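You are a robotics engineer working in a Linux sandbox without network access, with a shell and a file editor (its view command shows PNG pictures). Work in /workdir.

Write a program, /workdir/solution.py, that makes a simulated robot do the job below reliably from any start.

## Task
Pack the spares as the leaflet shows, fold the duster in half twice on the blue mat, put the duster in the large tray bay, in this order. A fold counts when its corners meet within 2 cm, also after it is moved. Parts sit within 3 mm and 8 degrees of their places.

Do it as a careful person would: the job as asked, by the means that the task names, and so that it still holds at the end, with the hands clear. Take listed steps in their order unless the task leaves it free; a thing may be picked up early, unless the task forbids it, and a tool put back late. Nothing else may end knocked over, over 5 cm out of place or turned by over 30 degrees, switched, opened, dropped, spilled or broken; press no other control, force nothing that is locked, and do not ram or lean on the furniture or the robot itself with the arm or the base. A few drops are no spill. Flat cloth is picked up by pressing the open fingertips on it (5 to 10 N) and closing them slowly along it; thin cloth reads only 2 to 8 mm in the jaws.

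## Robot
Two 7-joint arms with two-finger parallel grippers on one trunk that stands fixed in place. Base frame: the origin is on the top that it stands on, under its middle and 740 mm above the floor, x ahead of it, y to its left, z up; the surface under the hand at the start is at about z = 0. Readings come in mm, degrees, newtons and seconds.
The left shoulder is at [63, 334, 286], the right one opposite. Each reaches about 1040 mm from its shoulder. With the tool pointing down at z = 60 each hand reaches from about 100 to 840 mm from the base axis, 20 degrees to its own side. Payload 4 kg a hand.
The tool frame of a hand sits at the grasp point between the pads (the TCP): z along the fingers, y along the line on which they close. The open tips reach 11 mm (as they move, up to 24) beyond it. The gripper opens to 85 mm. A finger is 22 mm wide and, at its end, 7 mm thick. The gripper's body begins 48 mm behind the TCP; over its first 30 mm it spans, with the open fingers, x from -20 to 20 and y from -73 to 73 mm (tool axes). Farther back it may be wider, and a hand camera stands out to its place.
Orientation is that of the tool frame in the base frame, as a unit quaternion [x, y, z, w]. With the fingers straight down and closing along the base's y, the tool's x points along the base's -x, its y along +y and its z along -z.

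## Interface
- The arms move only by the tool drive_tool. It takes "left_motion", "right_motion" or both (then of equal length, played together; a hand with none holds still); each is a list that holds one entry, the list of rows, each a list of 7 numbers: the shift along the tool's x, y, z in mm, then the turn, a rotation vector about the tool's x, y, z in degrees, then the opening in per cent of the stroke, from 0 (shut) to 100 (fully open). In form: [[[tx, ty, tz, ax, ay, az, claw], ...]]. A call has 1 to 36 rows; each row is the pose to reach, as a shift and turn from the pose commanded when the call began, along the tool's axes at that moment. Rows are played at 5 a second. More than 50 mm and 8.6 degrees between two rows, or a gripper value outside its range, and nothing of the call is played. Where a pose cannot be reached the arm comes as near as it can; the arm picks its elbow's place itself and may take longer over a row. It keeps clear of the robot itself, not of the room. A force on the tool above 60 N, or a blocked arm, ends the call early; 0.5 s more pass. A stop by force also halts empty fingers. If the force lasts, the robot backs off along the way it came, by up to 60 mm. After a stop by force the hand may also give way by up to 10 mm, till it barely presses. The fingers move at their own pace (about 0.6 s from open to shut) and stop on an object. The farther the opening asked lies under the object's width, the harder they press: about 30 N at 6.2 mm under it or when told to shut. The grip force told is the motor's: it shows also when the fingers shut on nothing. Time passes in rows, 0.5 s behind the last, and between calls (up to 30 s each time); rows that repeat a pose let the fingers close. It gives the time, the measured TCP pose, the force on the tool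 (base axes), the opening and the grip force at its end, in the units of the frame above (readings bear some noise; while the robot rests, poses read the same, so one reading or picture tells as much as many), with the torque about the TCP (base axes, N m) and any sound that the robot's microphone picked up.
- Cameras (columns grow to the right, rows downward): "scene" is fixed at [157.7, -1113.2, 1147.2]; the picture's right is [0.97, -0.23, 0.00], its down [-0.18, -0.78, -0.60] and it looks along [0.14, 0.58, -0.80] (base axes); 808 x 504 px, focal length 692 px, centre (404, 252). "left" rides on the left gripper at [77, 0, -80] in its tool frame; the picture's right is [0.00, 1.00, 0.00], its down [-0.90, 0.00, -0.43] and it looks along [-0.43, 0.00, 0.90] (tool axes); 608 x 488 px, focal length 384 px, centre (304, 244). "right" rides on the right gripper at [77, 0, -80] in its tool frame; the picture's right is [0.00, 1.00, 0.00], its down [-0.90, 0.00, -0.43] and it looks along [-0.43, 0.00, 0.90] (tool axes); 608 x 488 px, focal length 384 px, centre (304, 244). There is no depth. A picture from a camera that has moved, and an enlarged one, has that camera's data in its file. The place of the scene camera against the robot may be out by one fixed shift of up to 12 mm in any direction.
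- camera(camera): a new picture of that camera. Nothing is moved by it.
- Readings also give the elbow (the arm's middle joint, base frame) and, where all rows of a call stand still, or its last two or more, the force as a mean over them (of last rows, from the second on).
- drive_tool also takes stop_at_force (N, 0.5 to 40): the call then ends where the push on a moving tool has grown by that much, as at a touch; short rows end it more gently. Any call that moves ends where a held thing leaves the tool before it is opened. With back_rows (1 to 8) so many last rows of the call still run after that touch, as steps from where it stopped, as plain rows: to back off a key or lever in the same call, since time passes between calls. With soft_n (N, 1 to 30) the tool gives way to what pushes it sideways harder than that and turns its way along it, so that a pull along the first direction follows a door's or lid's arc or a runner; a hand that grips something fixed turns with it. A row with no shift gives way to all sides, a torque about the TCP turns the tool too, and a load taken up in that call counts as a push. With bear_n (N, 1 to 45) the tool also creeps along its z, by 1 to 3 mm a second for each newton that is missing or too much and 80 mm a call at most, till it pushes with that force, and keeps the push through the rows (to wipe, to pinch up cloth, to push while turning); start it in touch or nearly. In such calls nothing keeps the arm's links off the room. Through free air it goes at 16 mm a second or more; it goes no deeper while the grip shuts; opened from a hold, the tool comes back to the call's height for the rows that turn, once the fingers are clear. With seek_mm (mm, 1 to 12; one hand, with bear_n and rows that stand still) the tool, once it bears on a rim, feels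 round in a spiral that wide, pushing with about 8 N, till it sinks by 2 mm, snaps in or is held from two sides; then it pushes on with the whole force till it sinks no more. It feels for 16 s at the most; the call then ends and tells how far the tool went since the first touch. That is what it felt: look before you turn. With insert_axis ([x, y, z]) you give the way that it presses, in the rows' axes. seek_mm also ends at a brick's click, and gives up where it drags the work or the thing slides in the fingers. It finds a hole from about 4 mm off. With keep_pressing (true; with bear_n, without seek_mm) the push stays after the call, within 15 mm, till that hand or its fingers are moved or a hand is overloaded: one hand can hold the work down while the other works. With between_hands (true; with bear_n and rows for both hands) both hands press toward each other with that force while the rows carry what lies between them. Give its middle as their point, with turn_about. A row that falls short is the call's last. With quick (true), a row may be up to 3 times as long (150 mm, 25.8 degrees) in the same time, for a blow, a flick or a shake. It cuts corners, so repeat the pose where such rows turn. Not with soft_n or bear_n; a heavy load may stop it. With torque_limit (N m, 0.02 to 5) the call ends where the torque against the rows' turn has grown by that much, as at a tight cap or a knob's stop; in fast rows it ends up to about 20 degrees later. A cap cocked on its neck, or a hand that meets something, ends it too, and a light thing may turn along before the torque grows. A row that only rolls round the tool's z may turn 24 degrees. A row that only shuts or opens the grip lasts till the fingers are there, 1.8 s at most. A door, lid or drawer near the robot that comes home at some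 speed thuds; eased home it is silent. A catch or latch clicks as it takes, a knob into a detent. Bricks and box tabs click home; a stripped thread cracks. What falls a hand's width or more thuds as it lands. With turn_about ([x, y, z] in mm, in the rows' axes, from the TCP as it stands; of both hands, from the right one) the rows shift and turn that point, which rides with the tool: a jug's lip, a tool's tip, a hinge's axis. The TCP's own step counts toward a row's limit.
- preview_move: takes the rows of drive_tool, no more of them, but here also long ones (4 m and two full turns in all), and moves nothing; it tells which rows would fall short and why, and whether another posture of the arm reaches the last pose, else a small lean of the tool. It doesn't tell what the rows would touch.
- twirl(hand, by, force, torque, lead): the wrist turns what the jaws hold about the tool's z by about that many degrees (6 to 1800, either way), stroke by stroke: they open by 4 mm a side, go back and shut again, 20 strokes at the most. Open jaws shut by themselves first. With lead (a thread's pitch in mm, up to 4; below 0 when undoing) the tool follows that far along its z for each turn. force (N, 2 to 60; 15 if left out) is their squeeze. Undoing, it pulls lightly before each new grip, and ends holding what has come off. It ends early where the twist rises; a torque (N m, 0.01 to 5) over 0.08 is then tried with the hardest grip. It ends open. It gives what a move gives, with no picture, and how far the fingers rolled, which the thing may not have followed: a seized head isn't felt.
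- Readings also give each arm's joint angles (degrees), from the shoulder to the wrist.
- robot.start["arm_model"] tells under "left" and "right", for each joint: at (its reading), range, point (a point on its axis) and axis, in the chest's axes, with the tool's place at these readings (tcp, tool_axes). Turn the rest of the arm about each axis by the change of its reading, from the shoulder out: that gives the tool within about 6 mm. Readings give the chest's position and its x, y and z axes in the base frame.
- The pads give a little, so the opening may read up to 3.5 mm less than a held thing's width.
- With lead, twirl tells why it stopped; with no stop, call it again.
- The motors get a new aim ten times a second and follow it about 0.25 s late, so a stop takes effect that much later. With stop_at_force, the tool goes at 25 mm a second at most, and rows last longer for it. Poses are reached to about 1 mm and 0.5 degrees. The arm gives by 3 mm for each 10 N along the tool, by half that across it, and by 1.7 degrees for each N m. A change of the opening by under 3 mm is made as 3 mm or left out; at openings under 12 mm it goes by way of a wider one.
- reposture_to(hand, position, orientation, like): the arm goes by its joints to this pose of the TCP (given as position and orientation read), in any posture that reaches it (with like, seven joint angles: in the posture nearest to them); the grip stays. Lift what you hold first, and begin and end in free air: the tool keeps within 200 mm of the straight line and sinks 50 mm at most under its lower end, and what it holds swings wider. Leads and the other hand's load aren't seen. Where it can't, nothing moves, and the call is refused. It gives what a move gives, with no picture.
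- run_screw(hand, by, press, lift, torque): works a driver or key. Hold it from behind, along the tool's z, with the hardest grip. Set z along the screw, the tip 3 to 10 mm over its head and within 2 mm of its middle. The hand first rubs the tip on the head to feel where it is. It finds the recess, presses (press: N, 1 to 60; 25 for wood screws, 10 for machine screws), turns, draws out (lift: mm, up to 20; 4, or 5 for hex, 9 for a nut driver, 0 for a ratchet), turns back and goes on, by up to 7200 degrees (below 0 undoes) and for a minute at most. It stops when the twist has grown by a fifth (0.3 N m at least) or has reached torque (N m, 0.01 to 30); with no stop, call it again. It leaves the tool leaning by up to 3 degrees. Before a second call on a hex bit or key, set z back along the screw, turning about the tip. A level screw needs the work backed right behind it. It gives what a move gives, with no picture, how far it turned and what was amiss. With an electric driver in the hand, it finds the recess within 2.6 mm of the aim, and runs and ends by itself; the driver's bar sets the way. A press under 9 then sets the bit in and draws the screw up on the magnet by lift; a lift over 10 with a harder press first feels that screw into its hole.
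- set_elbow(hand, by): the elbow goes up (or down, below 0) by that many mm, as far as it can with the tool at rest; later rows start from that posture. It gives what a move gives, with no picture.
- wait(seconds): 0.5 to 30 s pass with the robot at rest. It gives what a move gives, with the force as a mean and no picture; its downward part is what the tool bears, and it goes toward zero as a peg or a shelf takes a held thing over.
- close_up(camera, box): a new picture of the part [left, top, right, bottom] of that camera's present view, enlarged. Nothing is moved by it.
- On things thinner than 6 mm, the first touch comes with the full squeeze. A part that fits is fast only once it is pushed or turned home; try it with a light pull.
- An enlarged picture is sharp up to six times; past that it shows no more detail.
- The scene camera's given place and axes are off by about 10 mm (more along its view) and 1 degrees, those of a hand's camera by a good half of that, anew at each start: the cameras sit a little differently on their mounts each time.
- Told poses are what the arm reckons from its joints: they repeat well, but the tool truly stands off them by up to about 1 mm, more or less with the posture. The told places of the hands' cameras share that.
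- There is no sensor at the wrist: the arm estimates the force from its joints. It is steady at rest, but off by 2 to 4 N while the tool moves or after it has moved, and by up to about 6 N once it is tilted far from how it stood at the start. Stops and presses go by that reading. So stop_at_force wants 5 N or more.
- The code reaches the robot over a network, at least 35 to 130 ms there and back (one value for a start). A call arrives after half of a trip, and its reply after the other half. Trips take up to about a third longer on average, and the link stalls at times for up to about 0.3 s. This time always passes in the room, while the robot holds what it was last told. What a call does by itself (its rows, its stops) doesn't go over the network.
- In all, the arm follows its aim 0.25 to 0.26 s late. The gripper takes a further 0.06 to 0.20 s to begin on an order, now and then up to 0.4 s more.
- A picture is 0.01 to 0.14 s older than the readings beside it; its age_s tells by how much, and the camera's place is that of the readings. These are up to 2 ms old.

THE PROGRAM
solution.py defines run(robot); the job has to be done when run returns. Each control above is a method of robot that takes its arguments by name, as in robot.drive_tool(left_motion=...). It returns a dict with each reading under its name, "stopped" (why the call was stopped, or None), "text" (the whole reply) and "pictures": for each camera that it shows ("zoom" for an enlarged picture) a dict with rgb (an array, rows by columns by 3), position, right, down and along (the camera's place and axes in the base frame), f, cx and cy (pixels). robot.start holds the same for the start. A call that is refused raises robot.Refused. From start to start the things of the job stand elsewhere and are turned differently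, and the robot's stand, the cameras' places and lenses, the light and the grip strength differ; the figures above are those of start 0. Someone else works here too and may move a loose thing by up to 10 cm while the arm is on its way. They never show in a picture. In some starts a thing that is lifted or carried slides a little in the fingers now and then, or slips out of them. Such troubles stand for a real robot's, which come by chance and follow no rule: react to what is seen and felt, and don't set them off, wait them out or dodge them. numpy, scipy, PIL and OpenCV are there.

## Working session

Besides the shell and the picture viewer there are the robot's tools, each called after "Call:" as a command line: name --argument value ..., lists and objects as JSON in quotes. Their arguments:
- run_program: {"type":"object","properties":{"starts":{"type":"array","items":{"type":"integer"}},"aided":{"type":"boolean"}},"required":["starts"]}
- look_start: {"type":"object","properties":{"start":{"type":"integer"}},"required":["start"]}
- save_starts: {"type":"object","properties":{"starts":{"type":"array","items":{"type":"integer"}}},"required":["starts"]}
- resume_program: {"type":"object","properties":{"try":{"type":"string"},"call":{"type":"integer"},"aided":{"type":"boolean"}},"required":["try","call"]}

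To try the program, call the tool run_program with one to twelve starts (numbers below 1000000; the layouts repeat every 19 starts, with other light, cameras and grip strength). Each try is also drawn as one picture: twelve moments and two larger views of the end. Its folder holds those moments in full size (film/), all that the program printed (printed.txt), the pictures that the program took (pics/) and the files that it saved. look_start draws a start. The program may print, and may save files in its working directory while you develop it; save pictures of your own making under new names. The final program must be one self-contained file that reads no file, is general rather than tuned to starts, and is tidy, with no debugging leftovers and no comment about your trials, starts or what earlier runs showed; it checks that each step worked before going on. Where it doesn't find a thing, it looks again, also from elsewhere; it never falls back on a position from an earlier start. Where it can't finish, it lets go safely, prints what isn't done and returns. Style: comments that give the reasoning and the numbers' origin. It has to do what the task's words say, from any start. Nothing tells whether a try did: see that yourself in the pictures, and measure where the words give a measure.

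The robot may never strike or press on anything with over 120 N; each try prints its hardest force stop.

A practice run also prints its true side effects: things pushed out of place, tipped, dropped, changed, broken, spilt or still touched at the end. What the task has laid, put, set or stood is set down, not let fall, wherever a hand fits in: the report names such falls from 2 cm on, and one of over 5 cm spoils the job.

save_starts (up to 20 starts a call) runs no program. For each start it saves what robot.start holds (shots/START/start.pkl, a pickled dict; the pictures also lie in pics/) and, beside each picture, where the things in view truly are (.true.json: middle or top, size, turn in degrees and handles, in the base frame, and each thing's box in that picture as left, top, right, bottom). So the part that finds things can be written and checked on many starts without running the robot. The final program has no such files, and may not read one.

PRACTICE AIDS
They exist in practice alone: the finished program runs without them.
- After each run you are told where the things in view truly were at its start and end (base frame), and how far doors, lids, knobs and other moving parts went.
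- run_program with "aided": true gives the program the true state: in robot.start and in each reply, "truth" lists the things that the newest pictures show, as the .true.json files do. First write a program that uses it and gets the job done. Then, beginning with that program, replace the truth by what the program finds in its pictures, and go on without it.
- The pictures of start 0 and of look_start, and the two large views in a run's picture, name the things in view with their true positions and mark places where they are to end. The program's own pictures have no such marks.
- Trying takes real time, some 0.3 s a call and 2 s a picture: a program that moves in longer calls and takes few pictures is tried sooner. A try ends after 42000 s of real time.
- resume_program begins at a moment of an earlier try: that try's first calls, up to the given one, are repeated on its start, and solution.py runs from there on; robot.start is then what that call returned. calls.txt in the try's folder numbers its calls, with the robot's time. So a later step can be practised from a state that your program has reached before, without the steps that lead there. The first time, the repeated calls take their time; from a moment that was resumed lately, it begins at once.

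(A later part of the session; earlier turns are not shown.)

```bash
cd /workdir; cat dev/src/a_head.py dev/src/c_move.py dev/src/d_bench.py
```

```text
"""Pack the spares, fold the duster twice on the mat and lay it in the large tray bay.

Lengths are in mm and angles in degrees. Sizes of the things are their catalogue sizes;
where the things stand is always read from the pictures of the two hand cameras.
"""
import cv2
import numpy as np
from scipy import ndimage
from scipy.optimize import least_squares
from scipy.spatial.transform import Rotation

HANDS = ("left", "right")
UP = np.array([0.0, 0.0, 1.0])
STROKE = 85.0                              # full opening of the jaws
CAMERA_AT = np.array([77.0, 0.0, -80.0])   # hand camera in the tool frame
CAMERA_TILT = 25.5                         # its axis against the tool's: asin(0.43)
WRIST = 310.0                              # TCP to the centre of the wrist
SHOULDER = {"left": np.array([63.0, 334, 286]), "right": np.array([63.0, -334, 286])}
FOLDED_ARM = 262.0                         # least shoulder-to-wrist span the elbow allows

# The tray in its own frame: u along the rows of holders, v from the bay to the holders.
TRAY_HALF = (113.0, 165.0)
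TRAY_FLOOR, TRAY_RIM = 4.0, 24.0
BAY_CENTRE, BAY_HALF = (0.0, -64.0), (110.0, 95.0)
DIVIDER = 31.0                             # v of the wall between the bay and the holders
RING_TOP, RING_WALL = 20.0, 3.0
MAT_HALF, MAT_TOP = 190.0, 3.0
DUSTER = 270.0                             # side of the open duster


class Spare:
    """A part. `bands` are its stretches as (colour, width, (from height, to height)), the telling one
    first; `tips` is the height above its foot at which the fingertips hold it; `seat` is its holder
    in the tray frame and `holder` that holder's colour."""

    def __init__(self, name, size, height, bands, tips, seat, holder):
        self.name, self.size, self.height, self.bands = name, size, height, bands
        self.tips, self.seat, self.holder = tips, seat, holder
        self.colour, _, self.band = bands[0]
        self.boxy = size[0] != size[1]
        self.two_headed = bands[0][0] == bands[-1][0]   # both ends look alike from afar
        self.radius = np.hypot(*size) / 2 if self.boxy else size[0] / 2
        self.play = 1.0 if self.boxy else 1.5     # between it and its holder, each side
        self.skin, self.normals, self.paint = self.sample()
        self.colours = np.array([colour for colour, _, _ in bands])[self.paint]

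    def sample(self):
        """Some 300 evenly spread points of the surface, with their normals and their band's number."""
        x, y, z = grid = np.mgrid[-20:20, -20:20, -2:66] + 0.5
        solid = np.zeros(x.shape, int)
        for k, (_, width, (low, high)) in enumerate(self.bands):
            across = (abs(x) < width / 2) & (abs(y) < self.size[1] / 2) if self.boxy else np.hypot(x, y) < width / 2
            solid[across & (low < z) & (z < high)] = k + 1
        slope = -np.array(np.gradient(ndimage.gaussian_filter(np.float32(solid > 0), 1.0)))
        shell = np.flatnonzero((solid > 0) & ~ndimage.binary_erosion(solid > 0))
        chosen = np.random.default_rng(0).permutation(shell)[:300]
        normals = slope.reshape(3, -1).T[chosen]
        normals /= np.linalg.norm(normals, axis=1, keepdims=True) + 1e-9
        return grid.reshape(3, -1).T[chosen] + normals / 2, normals, solid.ravel()[chosen] - 1


def nozzle(colour, u):
    return Spare(colour + " nozzle", (18, 18), 46, ((colour, 18, (13, 31)), ("brass", 18, (0, 13))), 19, (u, 65), colour)


# In the order of the leaflet's steps 2 to 7, each with the holder that the leaflet shows.
SPARES = (
    Spare("oil dropper", (30, 30), 74, (("amber", 30, (1, 47)), ("amber", 23, (47, 52)), ("plain", 16, (52, 64))),
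          26, (-81, 129), "amber"),
    Spare("grease pot", (36, 36), 32, (("blue", 36, (24, 32)), ("plain", 34, (0, 24))), 20, (-27, 129), "blue"),
    Spare("test wire spool", (33, 33), 34, (("black", 33, (32, 34)), ("copper", 30, (2, 32)), ("black", 33, (0, 2))),
          20, (27, 129), "brown"),
    Spare("fuse pack", (36, 22), 32, (("plain", 36, (0, 32)),), 19, (81, 129), "bright"),
    Spare("spare sensor", (22, 22), 46, (("black", 22, (36, 46)), ("plain", 21, (0, 36))), 22, (81, 65), "black"),
    nozzle("green", 27), nozzle("yellow", -27), nozzle("red", -81),
)
RINGED = tuple(s for s in SPARES if s.holder in ("amber", "blue", "green", "yellow", "red"))   # these mark the tray


class Trouble(Exception):
    """A step that could not be finished."""


def heading(angle):
    a = np.radians(angle)
    return np.array([np.cos(a), np.sin(a), 0.0])


def bearing(d):
    return np.degrees(np.arctan2(d[1], d[0]))


def wrap(angle, period=360.0):
    return (angle + period / 2) % period - period / 2


def unit(d):
    return d / max(np.linalg.norm(d), 1e-9)


def at_height(p, z):
    return np.array([p[0], p[1], z], float)


class Frame:
    """A place and a turn on the table; calling it maps (u, v, z) to the base frame."""

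    def __init__(self, centre, yaw):
        self.centre, self.yaw = at_height(centre, 0), float(yaw)
        self.u, self.v = heading(yaw), heading(yaw + 90)

    def __call__(self, u, v, z=0.0):
        u, v, z = (np.asarray(x, float)[..., None] for x in (u, v, z))
        return self.centre + u * self.u + v * self.v + z * UP

    def local(self, p):
        d = np.asarray(p, float)[..., :2] - self.centre[:2]
        return np.stack([d @ self.u[:2], d @ self.v[:2]], -1)


# --------------------------------------------------------------------------- motion

def tip_length(gap):
    """How far the fingertips stand beyond the TCP: the linkage draws them back as the jaws open."""
    return float(np.interp(gap, (0, 20, 45, 60, STROKE), (24, 24, 21.5, 18, 11)))


class Pose:
    """A TCP pose. At yaw 0 the jaws close along the base's y, and the camera is always on the side
    yaw + 180. `lean` is a level vector: where the fingers point, and by how many degrees off plumb.
    The wrists can turn from yaw -30 to 300, so yaws are never wrapped."""

    def __init__(self, place, yaw, lean=np.zeros(3), gap=None):
        self.place, self.yaw, self.lean, self.gap = np.array(place, float), yaw, np.array(lean, float), gap

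    @property
    def turn(self):
        tip = Rotation.from_rotvec(np.cross(self.lean, UP), degrees=True)
        return tip * Rotation.from_euler("z", self.yaw, degrees=True) * Rotation.from_quat([0, 1, 0, 0])

    def but(self, **changes):
        return Pose(**{**vars(self), **changes})

    def shifted(self, d):
        return self.but(place=self.place + d)

    def toward(self, other, t):
        mix = [a + t * (b - a) for a, b in zip((self.place, self.yaw, self.lean), (other.place, other.yaw, other.lean))]
        return Pose(*mix, other.gap)

    def eased(self, hand, way=None):
        """Near its own foot the arm can't hold the tool plumb, as the elbow folds only so far. Lean the
        fingers toward `way` (by default toward the foot) until the wrist is far enough out."""
        way = unit(at_height(SHOULDER[hand] - self.place, 0)) if way is None else way
        for extra in np.arange(0, 45, 0.5):
            pose = self.but(lean=self.lean + extra * way)
            if np.linalg.norm(pose.place - pose.turn.apply(WRIST * UP) - SHOULDER[hand]) >= FOLDED_ARM:
                break
        return pose

    @staticmethod
    def of_tips(tips, yaw, lean, gap):
        """The pose that has the middle between the fingertips at `tips`."""
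        pose = Pose(tips, yaw, lean, gap)
        return pose.shifted(-pose.turn.apply(tip_length(gap) * UP))

    @staticmethod
    def looking(target, distance, yaw, slant=0.0, gap=0.0):
        """The pose whose camera looks at `target`, `slant` degrees off straight down."""
        pose = Pose(target, yaw, (CAMERA_TILT - slant) * heading(yaw + 180), gap)
        axis = np.array([-np.sin(np.radians(CAMERA_TILT)), 0, np.cos(np.radians(CAMERA_TILT))])
        return pose.shifted(-pose.turn.apply(distance * axis + CAMERA_AT))


def row_count(legs, step, turn):
    """How many rows of that length and turn the longest of these pairs of poses needs."""
    return max(int(np.ceil(max(np.linalg.norm(a.place - b.place) / step, (abs(a.yaw - b.yaw) + np.linalg.norm(a.lean - b.lean)) / turn, 1)))
               for a, b in legs)


class Arms:
    """Absolute moves on top of drive_tool, whose rows count from the pose last commanded."""

    def __init__(self, robot):
        self.robot, self.now = robot, robot.start
        self.aim, self.unsure = {}, set()
        for hand in HANDS:
            self.aim[hand] = self.measured(hand, 0.0).but(gap=min(self.width(hand), STROKE))

    def measured(self, hand, near=None):
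        turn = Rotation.from_quat(self.now[hand + "_orientation"])
        axis = turn.apply(UP)
        lean = unit(at_height(axis, 0)) * np.degrees(np.arccos(np.clip(-axis[2], -1, 1)))
        yaw = bearing((Rotation.from_rotvec(np.cross(UP, lean), degrees=True) * turn).apply([-1, 0, 0]))
        near = self.aim[hand].yaw if near is None else near
        gap = self.aim[hand].gap if hand in self.aim else None
        return Pose(self.now[hand + "_position"], near + wrap(yaw - near), lean, gap)

    def width(self, hand):
        return self.now[hand + "_gripper_width"]

    def force(self, hand):
        return np.array(self.now[hand + "_contact_force"], float)

    def motions(self, rows):
        """{hand: [Pose, ...]} as the robot takes it: along the tool's axes, from the pose last commanded."""
        motions = {}
        for hand, poses in rows.items():
            back = self.aim[hand].turn.inv()
            motions[hand + "_motion"] = [[
                [*back.apply(p.place - self.aim[hand].place).tolist(),
                 *(back * p.turn).as_rotvec(degrees=True).tolist(),
                 float(np.clip((p.gap or 0) / STROKE * 100, 0, 100))] for p in poses]]
        return motions

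    def can(self, rows):
        """Whether the arms could pass through {hand: [Pose, ...]}, by the robot's own reckoning."""
        # The way there is split in two, so that a turn by over 180 degrees can be told from one the other way round.
        motions = self.motions({hand: [self.aim[hand].toward(poses[0], 0.5), *poses] for hand, poses in rows.items()})
        for (steps,) in motions.values():
            for before, row in zip(steps, steps[1:]):
                turn = np.array(row[3:6])
                row[3:6] = min(turn, turn - 360 * unit(turn), key=lambda t: np.linalg.norm(t - before[3:6])).tolist()
        return "fall short" not in self.robot.preview_move(**motions)["text"]

    def play(self, rows, **options):
        """Drive through {hand: [Pose, ...]}. True if every row was played and reached."""
        for first in range(0, len(next(iter(rows.values()))), 36):
            chunk = {hand: poses[first:first + 36] for hand, poses in rows.items()}
            self.now = self.robot.drive_tool(**self.motions(chunk), **options)
            done = not self.now["stopped"]
            for hand, poses in chunk.items():
                self.aim[hand] = poses[-1]
                there = self.measured(hand)
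                off = np.linalg.norm(there.place - poses[-1].place)
                twist = np.degrees((there.turn.inv() * poses[-1].turn).magnitude())
                loaded = np.linalg.norm(self.force(hand)) > 5
                # After a stop or a press the robot's aim is only roughly known, and a loaded arm gives:
                # take the reading for it, and once more when the hand is next in free air.
                if self.now["stopped"] or "bear_n" in options or off > 8 or twist > 3:
                    self.aim[hand] = there
                    self.unsure.add(hand)
                    done = done and ("bear_n" in options or (off < 15 and twist < 5))
                elif not loaded and (hand in self.unsure or off > 2.5 or twist > 1):
                    self.aim[hand] = there
                    self.unsure.discard(hand)
            if not done:
                return False
        return True

    def go(self, step=45.0, ease=None, **ways):
        """Straight lines through the waypoints given as left= and right=, `step` mm a row. Other
        keywords go to drive_tool. A waypoint without a gap keeps the jaws as they are."""
        options = {k: ways.pop(k) for k in list(ways) if k not in HANDS}
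        ways = {hand: way if isinstance(way, list) else [way] for hand, way in ways.items()}
        rows = {hand: [self.aim[hand]] for hand in ways}
        for goals in zip(*ways.values()):
            legs = {}
            for hand, goal in zip(ways, goals):
                start = rows[hand][-1]
                legs[hand] = start, goal.but(gap=start.gap if goal.gap is None else goal.gap).eased(hand, ease)
            count = row_count(legs.values(), step, 6.5)
            for k in range(1, count + 1):
                # A row may turn by 8.6 degrees. Where the easing sets in suddenly, one has to be split.
                row = {hand: (rows[hand][-1], a.toward(b, k / count).eased(hand, ease)) for hand, (a, b) in legs.items()}
                parts = row_count(row.values(), 49.0, 8.2)
                for hand, (a, b) in row.items():
                    rows[hand] += [a.toward(b, j / parts) for j in range(1, parts + 1)]
        return self.play({hand: r[1:] for hand, r in rows.items()}, **options)

    def reposture(self, hand, pose, joints):
        """Go there by the joints, into the posture nearest to these angles, if the robot finds a way."""
        try:
            self.now = self.robot.reposture_to(hand=hand, position=pose.place.tolist(),
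                                               orientation=pose.turn.as_quat().tolist(), like=joints)
        except self.robot.Refused:
            return
        self.aim[hand] = self.measured(hand, pose.yaw)

    def settle(self, hand, pose):
        """Go there and take out what the joints' friction leaves over, about a millimetre."""
        self.go(30.0, **{hand: pose})
        for _ in range(2):
            there = self.measured(hand)
            if np.linalg.norm((there.place - pose.place)[:2]) < 0.4:
                break
            self.aim[hand] = there
            self.go(**{hand: pose})

    def jaws(self, steps=1, **gaps):
        self.play({hand: [self.aim[hand].but(gap=self.aim[hand].gap + (gap - self.aim[hand].gap) * k / steps)
                          for k in range(1, steps + 1)] for hand, gap in gaps.items()})

    def lift(self, z, *hands, step=30.0):
        """Straight up to that height, for those of the hands that are lower."""
        ways = {h: self.aim[h].but(place=at_height(self.aim[h].place, z)) for h in hands if self.aim[h].place[2] < z}
        return self.go(step, **ways) if ways else True

    def touch(self, hand, depth, force=5.0):
        """Sink by `depth` at most, until something is felt. True if it was."""
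        self.go(3.0, stop_at_force=force, **{hand: self.aim[hand].shifted(-depth * UP)})
        return "force" in (self.now["stopped"] or "")


# --------------------------------------------------------------------------- the bench

PARKED = {"left": Pose((220, 110, 330), 135), "right": Pose((420, -470, 330), 135)}
ELBOW_UP = {"left": [54, -5, 0, 107, 0, 78, -2], "right": [-21, 10, 0, 91, 0, 79, -21]}   # joints there, with the rolls at 0
HOVER = 165.0   # TCP height from which what lies under the tool shows clear of the fingers and their load


class Bench:
    """The robot with what it has learnt about its cameras and the table."""

    def __init__(self, robot):
        self.robot, self.arms = robot, Arms(robot)
        self.mount = {hand: np.zeros(6) for hand in HANDS}
        self.white = {hand: np.ones(3) for hand in HANDS}
        self.tray = self.mat = None

    def look(self, hand, pose=None):
        if pose is not None:
            self.arms.go(**{hand: pose})
        picture = self.robot.camera(camera=hand)["pictures"][hand]
        return View(picture, self.mount[hand], self.white[hand])

    def park(self, hand):
        """Up and back toward the arm's own side, in one line: a stretched arm can't go straight up.
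        Work near its foot can wind the upper arm round, which would cost it reach; that is undone here."""
        arms, pose = self.arms, PARKED[hand]
        if np.linalg.norm(arms.aim[hand].place - pose.place) > 5:
            arms.go(**{hand: pose})
        if abs(np.subtract(arms.now[hand + "_joint angles"], ELBOW_UP[hand])).max() > 35:
            arms.reposture(hand, pose, ELBOW_UP[hand])

    def find_tray(self):
        """Look over the right arm's part of the table until the tray shows."""
        for x, y in ((400, -430), (480, -300), (420, -600), (300, -560), (560, -460)):
            tray = self.look("right", Pose((x, y, 330), 135)).tray()
            if tray is not None:
                self.tray = tray
                return
        raise Trouble("the tray was not found")

    def rings(self, view, reach, spares=RINGED):
        """Sightings of those empty holders that lie clear of the picture's edge and the fingers."""
        found = []
        for spare in spares:
            x, y = view.project(self.tray(*spare.seat, RING_TOP / 2))
            if 35 < x < 573 and 35 < y < (255 if abs(x - 304) < 150 else 300):
                centre, quality = view.holder(spare, self.tray, reach)
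                if quality > 0.4:
                    found.append((view, spare, view.project(centre)))
        return found

    def learn_tray(self):
        """Find the tray. Its grey floor tells the right camera's colour cast, its rings the true mount."""
        self.find_tray()
        # Near and far, turned and shifted: only so do a mount's shift and its twist come apart.
        views = [self.look("right", Pose(self.tray(u, v, z), self.tray.yaw + yaw)) for u, v, z, yaw in
                 ((-30, 30, 300, 180), (-20, 90, 170, 180), (-30, 70, 160, 265), (40, 110, 290, 265), (-30, 110, 170, 90))]
        floor = np.concatenate([view.plan(view.rgb, Frame(self.tray(u, -10), 0), TRAY_FLOOR, 16, 2).reshape(-1, 3)
                                for view in views for u in (-55, 55)])
        grey = np.median(floor[floor.min(axis=1) > 75], axis=0)   # not the fingers, nor outside the picture
        self.white["right"] = grey / grey[1]
        for view in views:
            view.set_white(self.white["right"])
        for reach in (20, 5):
            seen = [s for view in views for s in self.rings(view, reach)]
            if len(seen) < 10:
                return False
            self.mount["right"], self.tray, miss = fit_mount(
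                views, lambda tray: [view.project(tray(*spare.seat, (TRAY_FLOOR + RING_TOP) / 2)) - px for view, spare, px in seen],
                self.tray, self.mount["right"])
        log("calibrated right", self.mount["right"], len(seen), miss, self.tray.centre, self.tray.yaw)
        return miss < 0.6

    def learn_mat(self):
        """Find the mat, with its u toward the tray. Its blue and its edges calibrate the left camera."""
        for x, y in ((130, -110), (300, -100), (200, 50), (250, -220)):
            view = self.look("left", Pose.looking((x, y, 0), 480, 135))
            if (mat := view.mat()) is not None:
                break
        else:
            return False
        toward = bearing(self.tray.centre - mat.centre)
        self.mat = mat = Frame(mat.centre, toward + wrap(mat.yaw - toward, 90))
        blue = np.median(view.rgb[view.colour("mat") > 0.9], axis=0)
        self.white["left"] = blue / blue[1] / np.exp((-0.31, 0, 0.26))   # the mat's own colour under white light
        views = [self.look("left", Pose.looking(mat(u, v), distance, mat.yaw + yaw, slant)) for u, v, distance, yaw, slant in
                 ((-40, 40, 480, 180, 0), (-110, 150, 240, 180, 25), (-70, 90, 330, 100, 20), (90, 110, 250, 180, 5), (20, 90, 400, 260, 10))]
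        for reach in (25, 6):
            seen = [(view, k, view.mat_edge(Frame(self.mat.centre, self.mat.yaw + k), reach)) for view in views for k in (0, 90, 180, 270)]
            if sum(len(px) for _, _, px in seen) < 60:
                return False
            self.mount["left"], self.mat, miss = fit_mount(
                views, lambda mat: [(Frame(mat.centre, mat.yaw + k).local(view.hit(px, MAT_TOP))[:, 0] - MAT_HALF)
                                    * view.f / view.place[2] for view, k, px in seen], self.mat, self.mount["left"])
        log("calibrated left", self.mount["left"], sum(len(px) for _, _, px in seen), miss, self.mat.centre, self.mat.yaw, show=True)
        return miss < 0.6

    def get_bearings(self):
        self.arms.jaws(left=0, right=0)   # shut fingers hide least of the picture
        self.park("left")
        if not any(self.learn_tray() for _ in range(3)):
            raise Trouble("the right camera could not be calibrated on the tray's rings")
        self.park("right")
        if not any(self.learn_mat() for _ in range(3)):
            raise Trouble("the blue mat was not found")
        self.park("left")
```

```bash
cd /workdir; cat dev/dv.py dev/q.py dev/f.sh; sed -n 1,60p dev/ex.py; grep -n "def fold(self" -A32 dev/src_ctx15/g_fold.py
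```

```text
import sys,os,pickle,re; sys.path.insert(0,'/workdir/dev')
import numpy as np, importlib, main
importlib.reload(main)
np.set_printoptions(precision=1,suppress=True,linewidth=170)
def fmt(w):
    if isinstance(w,(float,np.floating)): return f'{w:.2f}'.rstrip('0').rstrip('.')
    return str(w)
LOG=[]; BENCH=[]
SNAP=[None]
def log(*w,show=False,snap=0,once=0):
    if snap and SNAP[0]: w=(*w,SNAP[0](w[0],snap))
    s=' '.join(map(fmt,w))
    if once and LOG and LOG[-1]==s: return
    LOG.append(s)
    with open('log.txt','a') as f: f.write(f'[{CALLS[0]}] '+s+'\n')
    if (show and not QUIET) or VERBOSE: print(s)
    if BENCH and BENCH[0].tray is not None:
        b=BENCH[0]; pickle.dump(dict(mount=b.mount,white=b.white,tray=(b.tray.centre,b.tray.yaw),mat=b.mat and (b.mat.centre,b.mat.yaw)),open('bench.pkl','wb'))
VERBOSE=False; QUIET=False; CALLS=[0]
main.log=log
_init=main.Bench.__init__
class Counted:
    def __init__(s,r): s._r=r
    def __getattr__(s,k):
        a=getattr(s._r,k)
        if not callable(a) or k=='Refused': return a
        def f(*x,**y):
            CALLS[0]+=1; r=a(*x,**y)
            if 'left_joint angles' in r:
                with open('joints.txt','a') as fj: fj.write(f"{CALLS[0]} "+' | '.join(' '.join(f'{x:.0f}' for x in (*r[h+'_position'],))+' : '+' '.join(f'{x:.0f}' for x in r[h+'_joint angles']) for h in main.HANDS)+'\n')
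            if k=='drive_tool':
                st=r['stopped']; note=[]
                if st and 'as was asked' not in st: note.append(st[:150])
                for h in main.HANDS:
                    F=np.array(r[h+'_contact_force'])
                    if np.linalg.norm(F)>12: note.append(f'{h} F {F}')
                    if r[h+'_elbow'][2]<260: note.append(f"{h} elbow {r[h+'_elbow']}")
                note+=[f'{q}: {str(r[q])[:100]}' for q in r if not q.startswith(('stops so far','left_','right_','chest','time_s','text','truth','pictures','stopped','left joints allow','right joints allow'))]
                if note: log('  !!',*note)
            return r
        return f
def init(s,robot): _init(s,Counted(robot)); BENCH[:]=[s]
main.Bench.__init__=init
def start_no(): return int(re.search(r'start(\d+)',os.getcwd()).group(1))
def restore(robot,run,call=0):
    """Bench with the calibration of an earlier try, for resume_program"""
    b=main.Bench(robot); d=pickle.load(open(f'/workdir/runs/{run}/bench.pkl','rb')); CALLS[0]=call
    b.mount,b.white,b.tray=d['mount'],d['white'],main.Frame(*d['tray']); b.mat=d['mat'] and main.Frame(*d['mat'])
    return b
_play=main.Arms.play
def play(s,rows,**o):
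    ok=_play(s,rows,**o)
    if not ok and not s.now['stopped']: log('  !! short',*[(h[0],(s.measured(h).place-r[-1].place).round().tolist()) for h,r in rows.items()])
    return ok
main.Arms.play=play
_can=main.Arms.can
def can(s,rows):
    pm=s.robot._r.preview_move; got=[]
    class R:
        def preview_move(_,**k): CALLS[0]+=1; got.append(pm(**k)); return got[0]
    r0=s.robot; s.robot=R()
    try: ok=_can(s,rows)
    finally: s.robot=r0
    if not ok: t=got[0]['text']; log('  ?? cannot',t[t.index('fall short'):][:160].replace('\n',' '))
    return ok
main.Arms.can=can
"""per run: stack corners (relative to their mean) at each logged stage from 'turned' on"""
import sys,glob,re,os,numpy as np
from scipy.spatial.distance import pdist
pat=sys.argv[2] if len(sys.argv)>2 else 'APART'
for g in sys.argv[1].split(','):
  for d in sorted(glob.glob('/workdir/runs/'+g)):
    last=None
    for l in open(d+'/log.txt'):
        C=np.array([[float(x) for x in m] for m in re.findall(r'(-?\d+),(-?\d+),(-?\d+)',l)])
        if len(C)==4 and re.search(pat,l) and 'truth' not in l and pdist(C).max()<120 and (last is None or abs(C-last).max()>3):
            last=C; R=C-np.r_[C[3,:2],0]
            print(os.path.basename(d).replace('_start','/'),l.split()[1][:7].ljust(7),'bay' if C[0,0]>150 else 'mat',' '.join('%3d,%3d,%2d '%tuple(c) for c in R),'xy %2d 3d %2d noL1 %2d'%(pdist(C[:,:2]).max(),pdist(C).max(),pdist(C[1:,:2]).max()))
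#!/bin/bash
# fold part of the logs
for d in /workdir/runs/$1; do echo == $(basename $d) $(tail -2 $d/printed.txt | cut -c1-200); awk '/FLAT/{on=1} /REDO/{print; on=0} on' $d/log.txt | grep -Ev " truth|pinched| held|${2:-zzzz}" | sed 's/  */ /g' | cut -c1-${3:-140}; done
"""dev: experiment helpers"""
import sys,os,re; sys.path.insert(0,'/workdir/dev')
import dv, cl, main, numpy as np, cv2
from main import *
from PIL import Image
def variant(vs,first):
    return vs[(int(re.search(r'runs/(\d+)_',os.getcwd()).group(1))-first)%len(vs)]
SHOTS=[]
def keep(im,text='',size=(320,240)):
    im=cv2.resize(np.clip(im,0,255).astype(np.uint8),size,interpolation=cv2.INTER_AREA)
    cv2.putText(im,text,(2,12),0,.45,(255,255,255),1,cv2.LINE_AA); SHOTS.append(im)
    Image.fromarray(np.hstack(SHOTS)).save('shots.png')
def zoom(b,hand,target,half,text=''):
    pic=b.robot.camera(camera=hand)['pictures'][hand] if not hasattr(b,'_v') else None
    v=View(pic,b.mount[hand]); x,y=v.project(target); s=half*v.f/np.linalg.norm(target-v.place)
    box=[int(max(x-s*4/3,0)),int(max(y-s,0)),int(min(x+s*4/3,607)),int(min(y+s,487))]
    r=b.robot.close_up(camera=hand,box=box); keep(r['pictures']['zoom']['rgb'],text); return r
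def truth(b,r=None):
    r=r or b.robot.camera(camera='scene')
    t=next((t for t in r.get('truth',[]) if t['name']=='duster'),None)
    if not t or 'own_corners' not in t: return None
    C=np.array(t['own_corners']); return np.c_[b.mat.local(C),C[:,2]]
def show(C): return 'none' if C is None else ' '.join(','.join(str(int(round(x))) for x in c) for c in C)+f' |{cl.spread_of(C):.0f}'
def setup(robot,run,call):
    b=dv.restore(robot,run,call); a=b.arms
    for h in HANDS: a.aim[h]=a.measured(h,135).but(gap=a.width(h) if a.width(h)>12 else 0)
    return b,Folder(b),a,b.mat
def hem_at(o,p,inward):
    f=Frame(p,bearing(inward)); x,y=f.local(o.points).T
    m=(abs(y)<11)&(abs(x)<45); return f(np.median(x[m]),0,CLOTH_TOP)
def shove2(b,hem,inward,yaw,G,roll,force,out=8,hand='right',step=4):
    a=b.arms; w=G+out; yaw=135+wrap(yaw-135)
    g=Pose.of_tips(hem+(G-w/2)*inward,yaw,roll*inward,w)
    way=heading(yaw)*np.sign(heading(yaw)@(SHOULDER[hand]-hem))
    for _ in range(3): g=Pose.of_tips(hem+(G-w/2)*inward,yaw,Pose(g.place,yaw,roll*inward).eased(hand,way).lean,w)
    a.go(**{hand:g.shifted(60*UP)}); a.go(15.,**{hand:g.shifted(12*UP)}); a.touch(hand,21)
    gaps=[w,w,w,*np.arange(w-step,12.5,-step),0,0,0]
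    a.play({hand:[a.aim[hand].shifted(inward*(w-max(x,8))/2).but(gap=x) for x in gaps]},bear_n=force)
    return g,w
def unshove(b,g,w,inward,hand='right'):
    a=b.arms; p=a.aim[hand]
    a.play({hand:[p.shifted(-inward*(x-4)/2+1*UP).but(gap=x) for x in (14,22,30,w)]}); a.lift(70,hand,step=15)
def top(F,p,text,h=330,hand='left'):
    F.bench.park('left' if hand=='right' else 'right')
    o=F.view_of(hand,p,h); keep(o.view.plan(o.view.rgb,Frame(p,F.mat.yaw+90),8,160,1)[40:280],text); return o
SV=[]
def side(b,p,text,k=1):
    if not SV: SV.append(View(b.robot.camera(camera='scene')['pictures']['scene']))
    x,y=SV[0].project(p)
    r=b.robot.close_up(camera='scene',box=[int(x-80*k),int(y-60*k),int(x+80*k),int(y+60*k)]); keep(r['pictures']['zoom']['rgb'],text); print(text,show(truth(b,r)),b.arms.width('right'))
def shove3(b,hem,inward,yaw,G,h,force,end=0,look=None,out=8,r0=None,hand='right'):
    """roll grows so that both tips stay down on a step of h mm"""
    a=b.arms; w=G+out; yaw=135+wrap(yaw-135)
    way=heading(yaw)*np.sign(heading(yaw)@(SHOULDER[hand]-hem))
    def pose(x):
        roll=r0 if r0 is not None else np.degrees(h/(max(x,14)+7)); tips=at_height(hem,MAT_TOP+h/2)+(G-max(x,8)/2)*inward
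        g=Pose.of_tips(tips,yaw,roll*inward,x)
        for _ in range(3): g=Pose.of_tips(tips,yaw,Pose(g.place,yaw,roll*inward).eased(hand,way).lean,x)
        return g
    g=pose(w)
510:    def fold(self):
511-        """Spread it and fold it twice. Gives how far its corners are from meeting."""
512-        self.fold_once(self.spread())
513-        self.sure = []
514-        return self.fold_again()
515-
516-    def fold_again(self):
517-        middle = self.mat(40, 115)
518-        outline, quad = self.measure("left", middle, 500, DUSTER)
519-        if quad is None:
520-            return np.inf
521-        for k in (0, 1):
522-            self.roll_out(quad[k], outward(quad, k), outline.misfit(quad)[0][k], 2)
523-        for _ in range(3):
524-            outline, quad = self.measure("left", middle, 500, DUSTER)
525-            if quad is None:
526-                break
527-            for k in (0, 1):
528-                self.feel("left", quad, k, (40, 13))
529-            (right, right_under), (left, left_under) = (self.corner("left", quad, k) for k in (0, 1))
530-            along = unit(quad[0] - quad[1])
531-            shift = (right - right_under + left - left_under) @ along   # the bottom layer shows at one end only
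532-            log(" shift", shift)
533-            if max(np.linalg.norm(right - right_under), np.linalg.norm(left - left_under)) > 30:
534-                break
535-            if self.fold_twice(outline, quad, shift):
536-                self.roll_out(0.7 * quad[1] + 0.3 * quad[2], -along, 28, 4)
537-                top = self.corner("left", quad, 1)[0]
538-                if (short := (top - quad[1]) @ along) > 12:
539-                    self.roll_out(0.9 * quad[1] + 0.1 * quad[2], -along, min(short / 2, 30), 4)
540-                return self.apart("left", (quad[1] + quad[2]) / 2 + DUSTER / 4 * along)
541-        return np.inf
542-
```

```bash
cd /workdir
cp -r dev/src dev/src_ctx17
for d in runs/186_*; do echo == $(basename $d); grep -E "flat\?|untucked|rolled|smoothed|FLAT| pair| drag|no stroke" $d/log.txt | awk '/FLAT/{print; exit} {print}' | grep -Ev "flat\? 0\.[0-7]" | sed 's/  */ /g' | cut -c1-125; done
```

```text
== 186_start28
[31] drag left [ 2.7 60.3] 59.08
[63] pair 2.56 0.82 0.09 0 0 [-25.1 46.1] [132.1 192.6] 181 157 0
[80] pair 2.62 0.85 0.84 30 0 [-82.4 162.7] [-66. -32.8] 47 54 16
[97] flat? 0.99 [254.5 273.4 275. 277.8] [ 9.2 2.4 12.7 0.5] 8.3
[102] rolled 9.25 157,-58,9 -110,-53,4 -82,217,3 158,219,1 |382
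[107] rolled 12.74 157,-58,9 -113,-54,4 -82,217,3 158,219,1 |385
[109] flat? 0.99 [255.1 272.3 275.2 277.9] [6.2 2.4 8.6 0.7] 5.69
[110] pair 2.77 0.85 0.84 30 0 [-58.2 -53.1] [148.6 -54.9] 134 133 33
[144] pair 2.02 0.68 0.55 0 0 [-178.8 132.4] [148.1 96.6] 158 161 0
[173] drag left [ 8.6 46.8] 148.16
[212] no stroke
[215] drag left [-118. 61.5] 124.47
[253] pair 2.14 0.84 0.13 0 0 [-26.9 38. ] [151.9 179.3] 176 152 0
[271] flat? 0.89 [237.2 279.6 269.6 237.9] [ 5. 8.9 14.5 3.6] 30.39
[276] rolled 8.9 160,218,10 -111,219,10 -101,-48,13 159,-6,4 |372
[281] rolled 14.49 160,218,10 -111,219,10 -103,-50,10 159,-6,4 |375
[283] flat? 0.91 [239.8 282.6 270.1 236.7] [ 3.7 3.8 11.9 4.5] 31.18
[289] untucked 11.87 160,218,10 -111,219,10 -104,-50,9 159,-6,4 |376
[291] flat? 0.89 [239.2 267.2 269.6 241.3] [3.7 2.4 4.3 8.8] 30.7
[292] pair 2.65 0.79 0.84 0 30 [-103.8 196.7] [-102.3 3.4] 46 46 4.5
== 186_start29
[31] drag left [33. 90.4] 129.4
[57] pair 3.07 0.86 0.74 0 0 [33.3 -3.6] [141.9 189.8] 192 194 0
[73] flat? 0.97 [268. 260.9 266. 277.2] [ 3.6 26.5 2.6 11.1] 18.81
[78] smoothed -121,-51,4 149,-50,6 135,222,3 -95,193,13 |374
[80] flat? 0.96 [258.6 262.6 274.1 276.2] [ 1.7 33.4 2.2 8.4] 24.81
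[86] rolled 33.42 -136,-33,4 126,-25,6 119,244,3 -103,200,2 |376
[91] rolled 8.4 -136,-33,4 126,-23,4 119,244,3 -103,200,2 |376
[93] flat? 0.95 [262.5 266.4 269.3 270. ] [ 2.2 46.8 4.6 6.1] 32.5
[94] pair 2.45 0.86 0.8 0 0 [112.8 206.7] [122. 17.4] 47 40 14.5
[110] flat? 0.96 [253.6 279.4 271.2 265.3] [ 1.1 6.7 33.4 5.4] 22.27
[115] smoothed 175,-58,4 161,204,1 -90,213,4 -69,-31,12 |379
[117] flat? 0.97 [253.4 278.6 271.1 266.3] [ 0.3 6.4 27.7 5.5] 18.94
[123] rolled 27.66 175,-58,4 161,204,1 -90,213,4 -75,-35,27 |379
[125] flat? 0.97 [253.1 279.9 272.4 265.4] [ 0.7 6.8 25.8 5.2] 17.46
[131] untucked 25.78 175,-58,4 161,204,1 -91,212,4 -77,-38,25 |379
[133] flat? 0.98 [253.5 280.3 274.5 266.2] [ 0.2 6.5 24. 4.9] 15.98
[139] rolled 23.96 175,-58,4 161,204,1 -91,212,4 -79,-40,27 |379
[141] flat? 0.98 [254.2 281.5 273.7 264.6] [ 0.4 6.5 22.6 3.8] 15.31
[142] pair 2.48 0.66 0.82 0 0 [-59.4 207.5] [135.3 198.2] 145 139 0
[158] flat? 0.99 [263.4 280.4 276.8 261. ] [ 3.2 8.4 24.3 3.5] 17.07
[159] pair 2.77 0.79 0.84 30 0 [-33.6 -58.5] [169.5 -40.9] 137 142 25.5
[175] flat? 0.98 [271.2 262.4 275. 262.2] [ 3.8 4.2 10.1 3.8] 6.33
[180] rolled 10.13 159,-69,5 161,187,5 -108,191,7 -103,-74,23 |373
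[182] flat? 0.99 [271. 265.8 275.5 262.2] [7.7 3.2 3.4 2.4] 10.12
[182] FLAT 432 159,-69,5 161,187,5 -108,191,7 -103,-74,23 |373
== 186_start30
[31] drag left [-25.3 3.9] 76.76
[57] drag left [121.5 193.2] 72.74
[95] pair 2.97 0.69 0.88 0 30 [-33.4 -3.9] [129.9 114.9] 166 171 0
[111] flat? 0.94 [263.1 257. 272.2 258.7] [11.1 1.4 2.3 1.7] 8.49
[116] rolled 11.13 162,-71,4 -110,-68,6 -110,189,16 150,191,4 |376
[118] flat? 0.95 [263.2 255.1 271.8 259.5] [2.6 1.3 1.8 1. ] 6.18
[124] untucked 15.94 157,-74,4 -112,-77,4 -110,189,16 150,191,4 |375
[133] untucked 14 162,-78,4 -109,-77,4 -110,189,16 150,191,4 |381
[136] flat? 0.95 [264.5 262.8 270.2 254.2] [2.2 3. 1.2 2.2] 13.56
[137] pair 3.55 0.66 0.89 0 0 [-77.5 184.6] [118. 186.] 130 135 0
[153] flat? 0.97 [259.5 267.5 271.1 265.3] [ 4.2 4.6 10.7 3.4] 8.83
[158] rolled 10.68 167,-60,4 -107,-55,4 -102,211,15 159,198,1 |382
[160] flat? 0.97 [259.5 266.9 271.1 265.5] [4.3 5.2 6.2 4.4] 7.08
[160] FLAT 359 167,-60,4 159,198,1 -102,211,15 -107,-55,4 |382
== 186_start31
[31] drag left [ 2.7 60.8] 57.46
[69] pair 3.31 0.85 0.81 0 0 [-46.7 37.4] [121.1 196.5] 170 180 0
[85] flat? 1 [271. 266.8 268.8 273.2] [ 2.3 11.1 6.6 0.5] 7.41
[90] rolled 11.15 -107,-76,4 162,-65,9 143,203,11 -125,185,17 |381
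[92] flat? 1 [271.2 268. 268.6 272.6] [1.4 3.3 6.3 0.3] 4.16
[92] FLAT 212 162,-65,9 143,203,11 -125,185,17 -107,-76,4 |381
== 186_start32
[31] drag left [ 2.1 61.2] 58.58
[63] drag left [-31.9 78.7] 145.49
[73] pair 2.08 0.85 0.41 0 0 [-24.1 54.8] [127.5 186. ] 181 175 0
[89] flat? 0.95 [275.1 264.8 255.9 260.8] [ 3.1 8.6 0.9 15.4] 16.59
[94] smoothed 183,189,9 164,-84,17 -81,-68,4 -90,188,4 |372
[96] flat? 0.96 [275.5 263.6 256.3 264.7] [3.2 9.3 0.9 9.4] 13.97
[101] rolled 9.25 183,189,9 164,-84,17 -81,-68,4 -92,188,4 |374
[106] rolled 9.38 183,189,9 168,-85,14 -81,-68,4 -92,188,4 |377
[108] flat? 0.97 [274.7 263.2 258. 265.7] [3.4 7.6 0.8 6.3] 13.79
[109] pair 3.29 0.84 0.85 0 0 [-53. 184.7] [147.6 183.7] 139 133 0
[125] flat? 1.01 [271.4 269.3 276.9 273.8] [7.7 4.4 5.2 2.2] 9.53
[125] FLAT 278 152,-61,17 158,208,3 -111,211,1 -120,-57,4 |384
== 186_start33
[31] drag left [ 2.7 58.9] 57.2
[62] pair 1.41 0.81 0.14 0 0 [-175.2 178.2] [119.9 193.6] 177 150 0
[85] pair 1.8 0.85 0.16 0 0 [-28.3 34.5] [134. 213.] 173 169 0
[103] pair 2.64 0.86 0.82 30 0 [-106.6 167.7] [-54.8 -22.8] 58 65 13.5
[120] flat? 0.95 [256.5 269.4 247.1 278.8] [10.7 4.3 1.3 2.1] 22.13
[125] rolled 10.69 171,-54,5 -103,-47,4 -80,218,6 166,223,1 |381
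[127] flat? 0.96 [256.8 269.9 248.1 276.9] [5.7 5.4 1.8 1.2] 21.04
[128] pair 2.73 0.77 0.87 30 0 [-50.1 -51.2] [156. -45.9] 136 134 31
[150] drag left [-49.5 148.8] 52.69
[187] pair 2.98 0.84 0.6 0 0 [ 15.2 -13.6] [143.6 183.5] 187 184 0
[203] flat? 0.96 [262.7 269.2 270.7 262.6] [11.5 6.8 0.5 6.1] 9.33
[208] rolled 11.47 -113,-76,10 -94,192,4 173,174,4 152,-78,4 |380
[210] flat? 0.96 [262.8 268.7 270.8 263.4] [9.6 7.2 0.1 6.6] 7.9
[216] untucked 9.61 -113,-76,10 -94,192,4 175,176,4 152,-78,4 |383
[218] flat? 0.96 [264.9 267.9 269. 263.6] [7.9 6.5 0.4 4.7] 7.49
[218] FLAT 525 152,-78,4 175,176,4 -94,192,4 -113,-76,10 |383
== 186_start34
[32] drag left [ 4.8 59. ] 57.2
[64] pair 2.71 0.85 0.3 0 0 [-7.6 53.7] [127.4 208.4] 188 178 0
[81] pair 1.91 0.82 0.7 0 0 [-61.5 208.3] [144.4 199.2] 123 144 0
[99] flat? 0.85 [237.4 264.2 222.4 274.1] [2.3 1.1 9.8 4.1] 23.88
[100] pair 2.59 0.86 0.71 30 0 [-70.7 145. ] [-54.5 -41.9] 47 61 17
[117] flat? 0.99 [275.1 258.2 264. 278.7] [9.6 1.8 1.3 7.4] 12.73
[122] rolled 9.56 156,209,1 -114,189,4 -94,-84,8 165,-59,14 |385
[124] flat? 0.99 [274.5 257.4 265.1 278.4] [5.6 1.7 1.2 7.6] 12.59
[130] untucked 14 156,209,1 -114,189,4 -103,-83,9 165,-59,15 |391
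[132] flat? 1 [273.1 264. 267.5 274.3] [5. 1.2 1.9 3.5] 7.91
[132] FLAT 314 165,-59,15 156,209,1 -114,189,4 -103,-83,9 |391
== 186_start35
[32] drag left [ 2.9 59.8] 55.34
[69] pair 3.26 0.84 0.77 0 0 [-49.4 28.3] [126.2 188.8] 170 178 0
[85] flat? 0.99 [271.6 261. 259.9 278. ] [6.7 2.5 1.1 2.5] 12.69
[85] FLAT 185 159,-85,9 155,185,13 -115,189,14 -112,-70,4 |388
== 186_start36
[31] drag left [ 3.2 58.6] 57.14
[63] pair 2.71 0.86 0.28 0 0 [-12.9 47.7] [131.2 200.4] 185 179 0
[79] flat? 0.92 [233.5 266.9 272. 269.6] [1.6 3.9 4.3 8.8] 8.29
[84] rolled 8.77 183,-48,4 153,206,3 -89,201,15 -89,-56,14 |369
[86] flat? 0.92 [232.7 266.1 273.1 271.3] [ 2.2 3.1 3.8 10.2] 9.02
[92] untucked 10.19 189,-55,4 150,207,1 -89,198,15 -84,-58,14 |377
[94] flat? 0.93 [237.8 265.5 269.5 271.4] [1.9 4.4 2.3 3.6] 8.35
[95] pair 3.09 0.86 0.81 0 0 [-48.2 -50.8] [159.3 -47.5] 137 138 18.5
[111] flat? 0.97 [258.8 270.5 273.3 270. ] [4.9 9.9 5.1 6.5] 9.09
[116] rolled 9.93 162,-70,12 138,189,4 -115,189,15 -102,-80,18 |379
[118] flat? 0.98 [259.6 273.8 273. 268.5] [3.9 2.9 4.4 6.7] 8.9
[118] FLAT 268 162,-70,12 138,189,4 -115,189,15 -102,-80,18 |379
== 186_start38
[31] drag left [ 2.2 60.7] 58.07
[68] pair 2.78 0.84 0.79 0 0 [-57.7 37.9] [121.9 189.3] 162 180 0
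[85] flat? 1.01 [274.4 261.7 271.3 277.1] [0.8 3.5 0.3 1.1] 4
[85] FLAT 178 153,-86,7 158,190,4 -114,188,21 -118,-69,4 |383
== 186_start41
[31] drag left [ 2.7 59.7] 58.25
[53] pair 1.83 0.18 0.75 0 0 [-171.1 173.5] [35.1 96.9] 155 156 0.5
[77] drag left [-9.6 79.7] 148.57
[87] pair 2.06 0.85 0.41 0 0 [ 1.5 48.2] [144.7 187.9] 188 172 0
[122] pair 1.78 0.72 0.52 0 30 [-82.3 199. ] [-47. 8.7] 46 67 14.5
[138] flat? 0.97 [249.1 274.3 272.4 274.9] [14.5 9.5 7.3 3.3] 12.58
[143] rolled 14.45 164,-51,4 -109,-49,4 -100,224,5 164,224,1 |386
[148] rolled 9.45 164,-51,4 -108,-48,4 -109,226,1 164,224,1 |389
[150] flat? 1.02 [269.4 275.5 269.6 276.6] [3.6 1.4 3.7 2.5] 5.11
[150] FLAT 330 164,-51,4 164,224,1 -109,226,1 -108,-48,4 |389
== 186_start43
[32] drag left [ 2.8 60.2] 58.84
[70] pair 2.24 0.87 0.38 0 0 [-30.2 35.9] [132.5 188. ] 161 212 0
[84] pair 1.21 0.72 0.39 0 0 [-31.4 37.5] [110. 197.5] 153 150 0
[122] drag left [-11.7 38.6] 136.37
[154] pair 2.9 0.86 0.43 0 0 [-11.5 20.5] [146.1 176.2] 172 187 0
[170] flat? 0.97 [270.5 265.3 265.6 271.2] [ 4.1 10.6 2.6 4.9] 12.13
[175] rolled 10.59 169,194,15 157,-65,23 -102,-63,4 -98,189,10 |373
[177] flat? 0.97 [270.5 265.4 264.8 271.1] [4.4 8.3 2.9 6.2] 11.99
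[177] FLAT 396 157,-65,23 169,194,15 -98,189,10 -102,-63,4 |373
```

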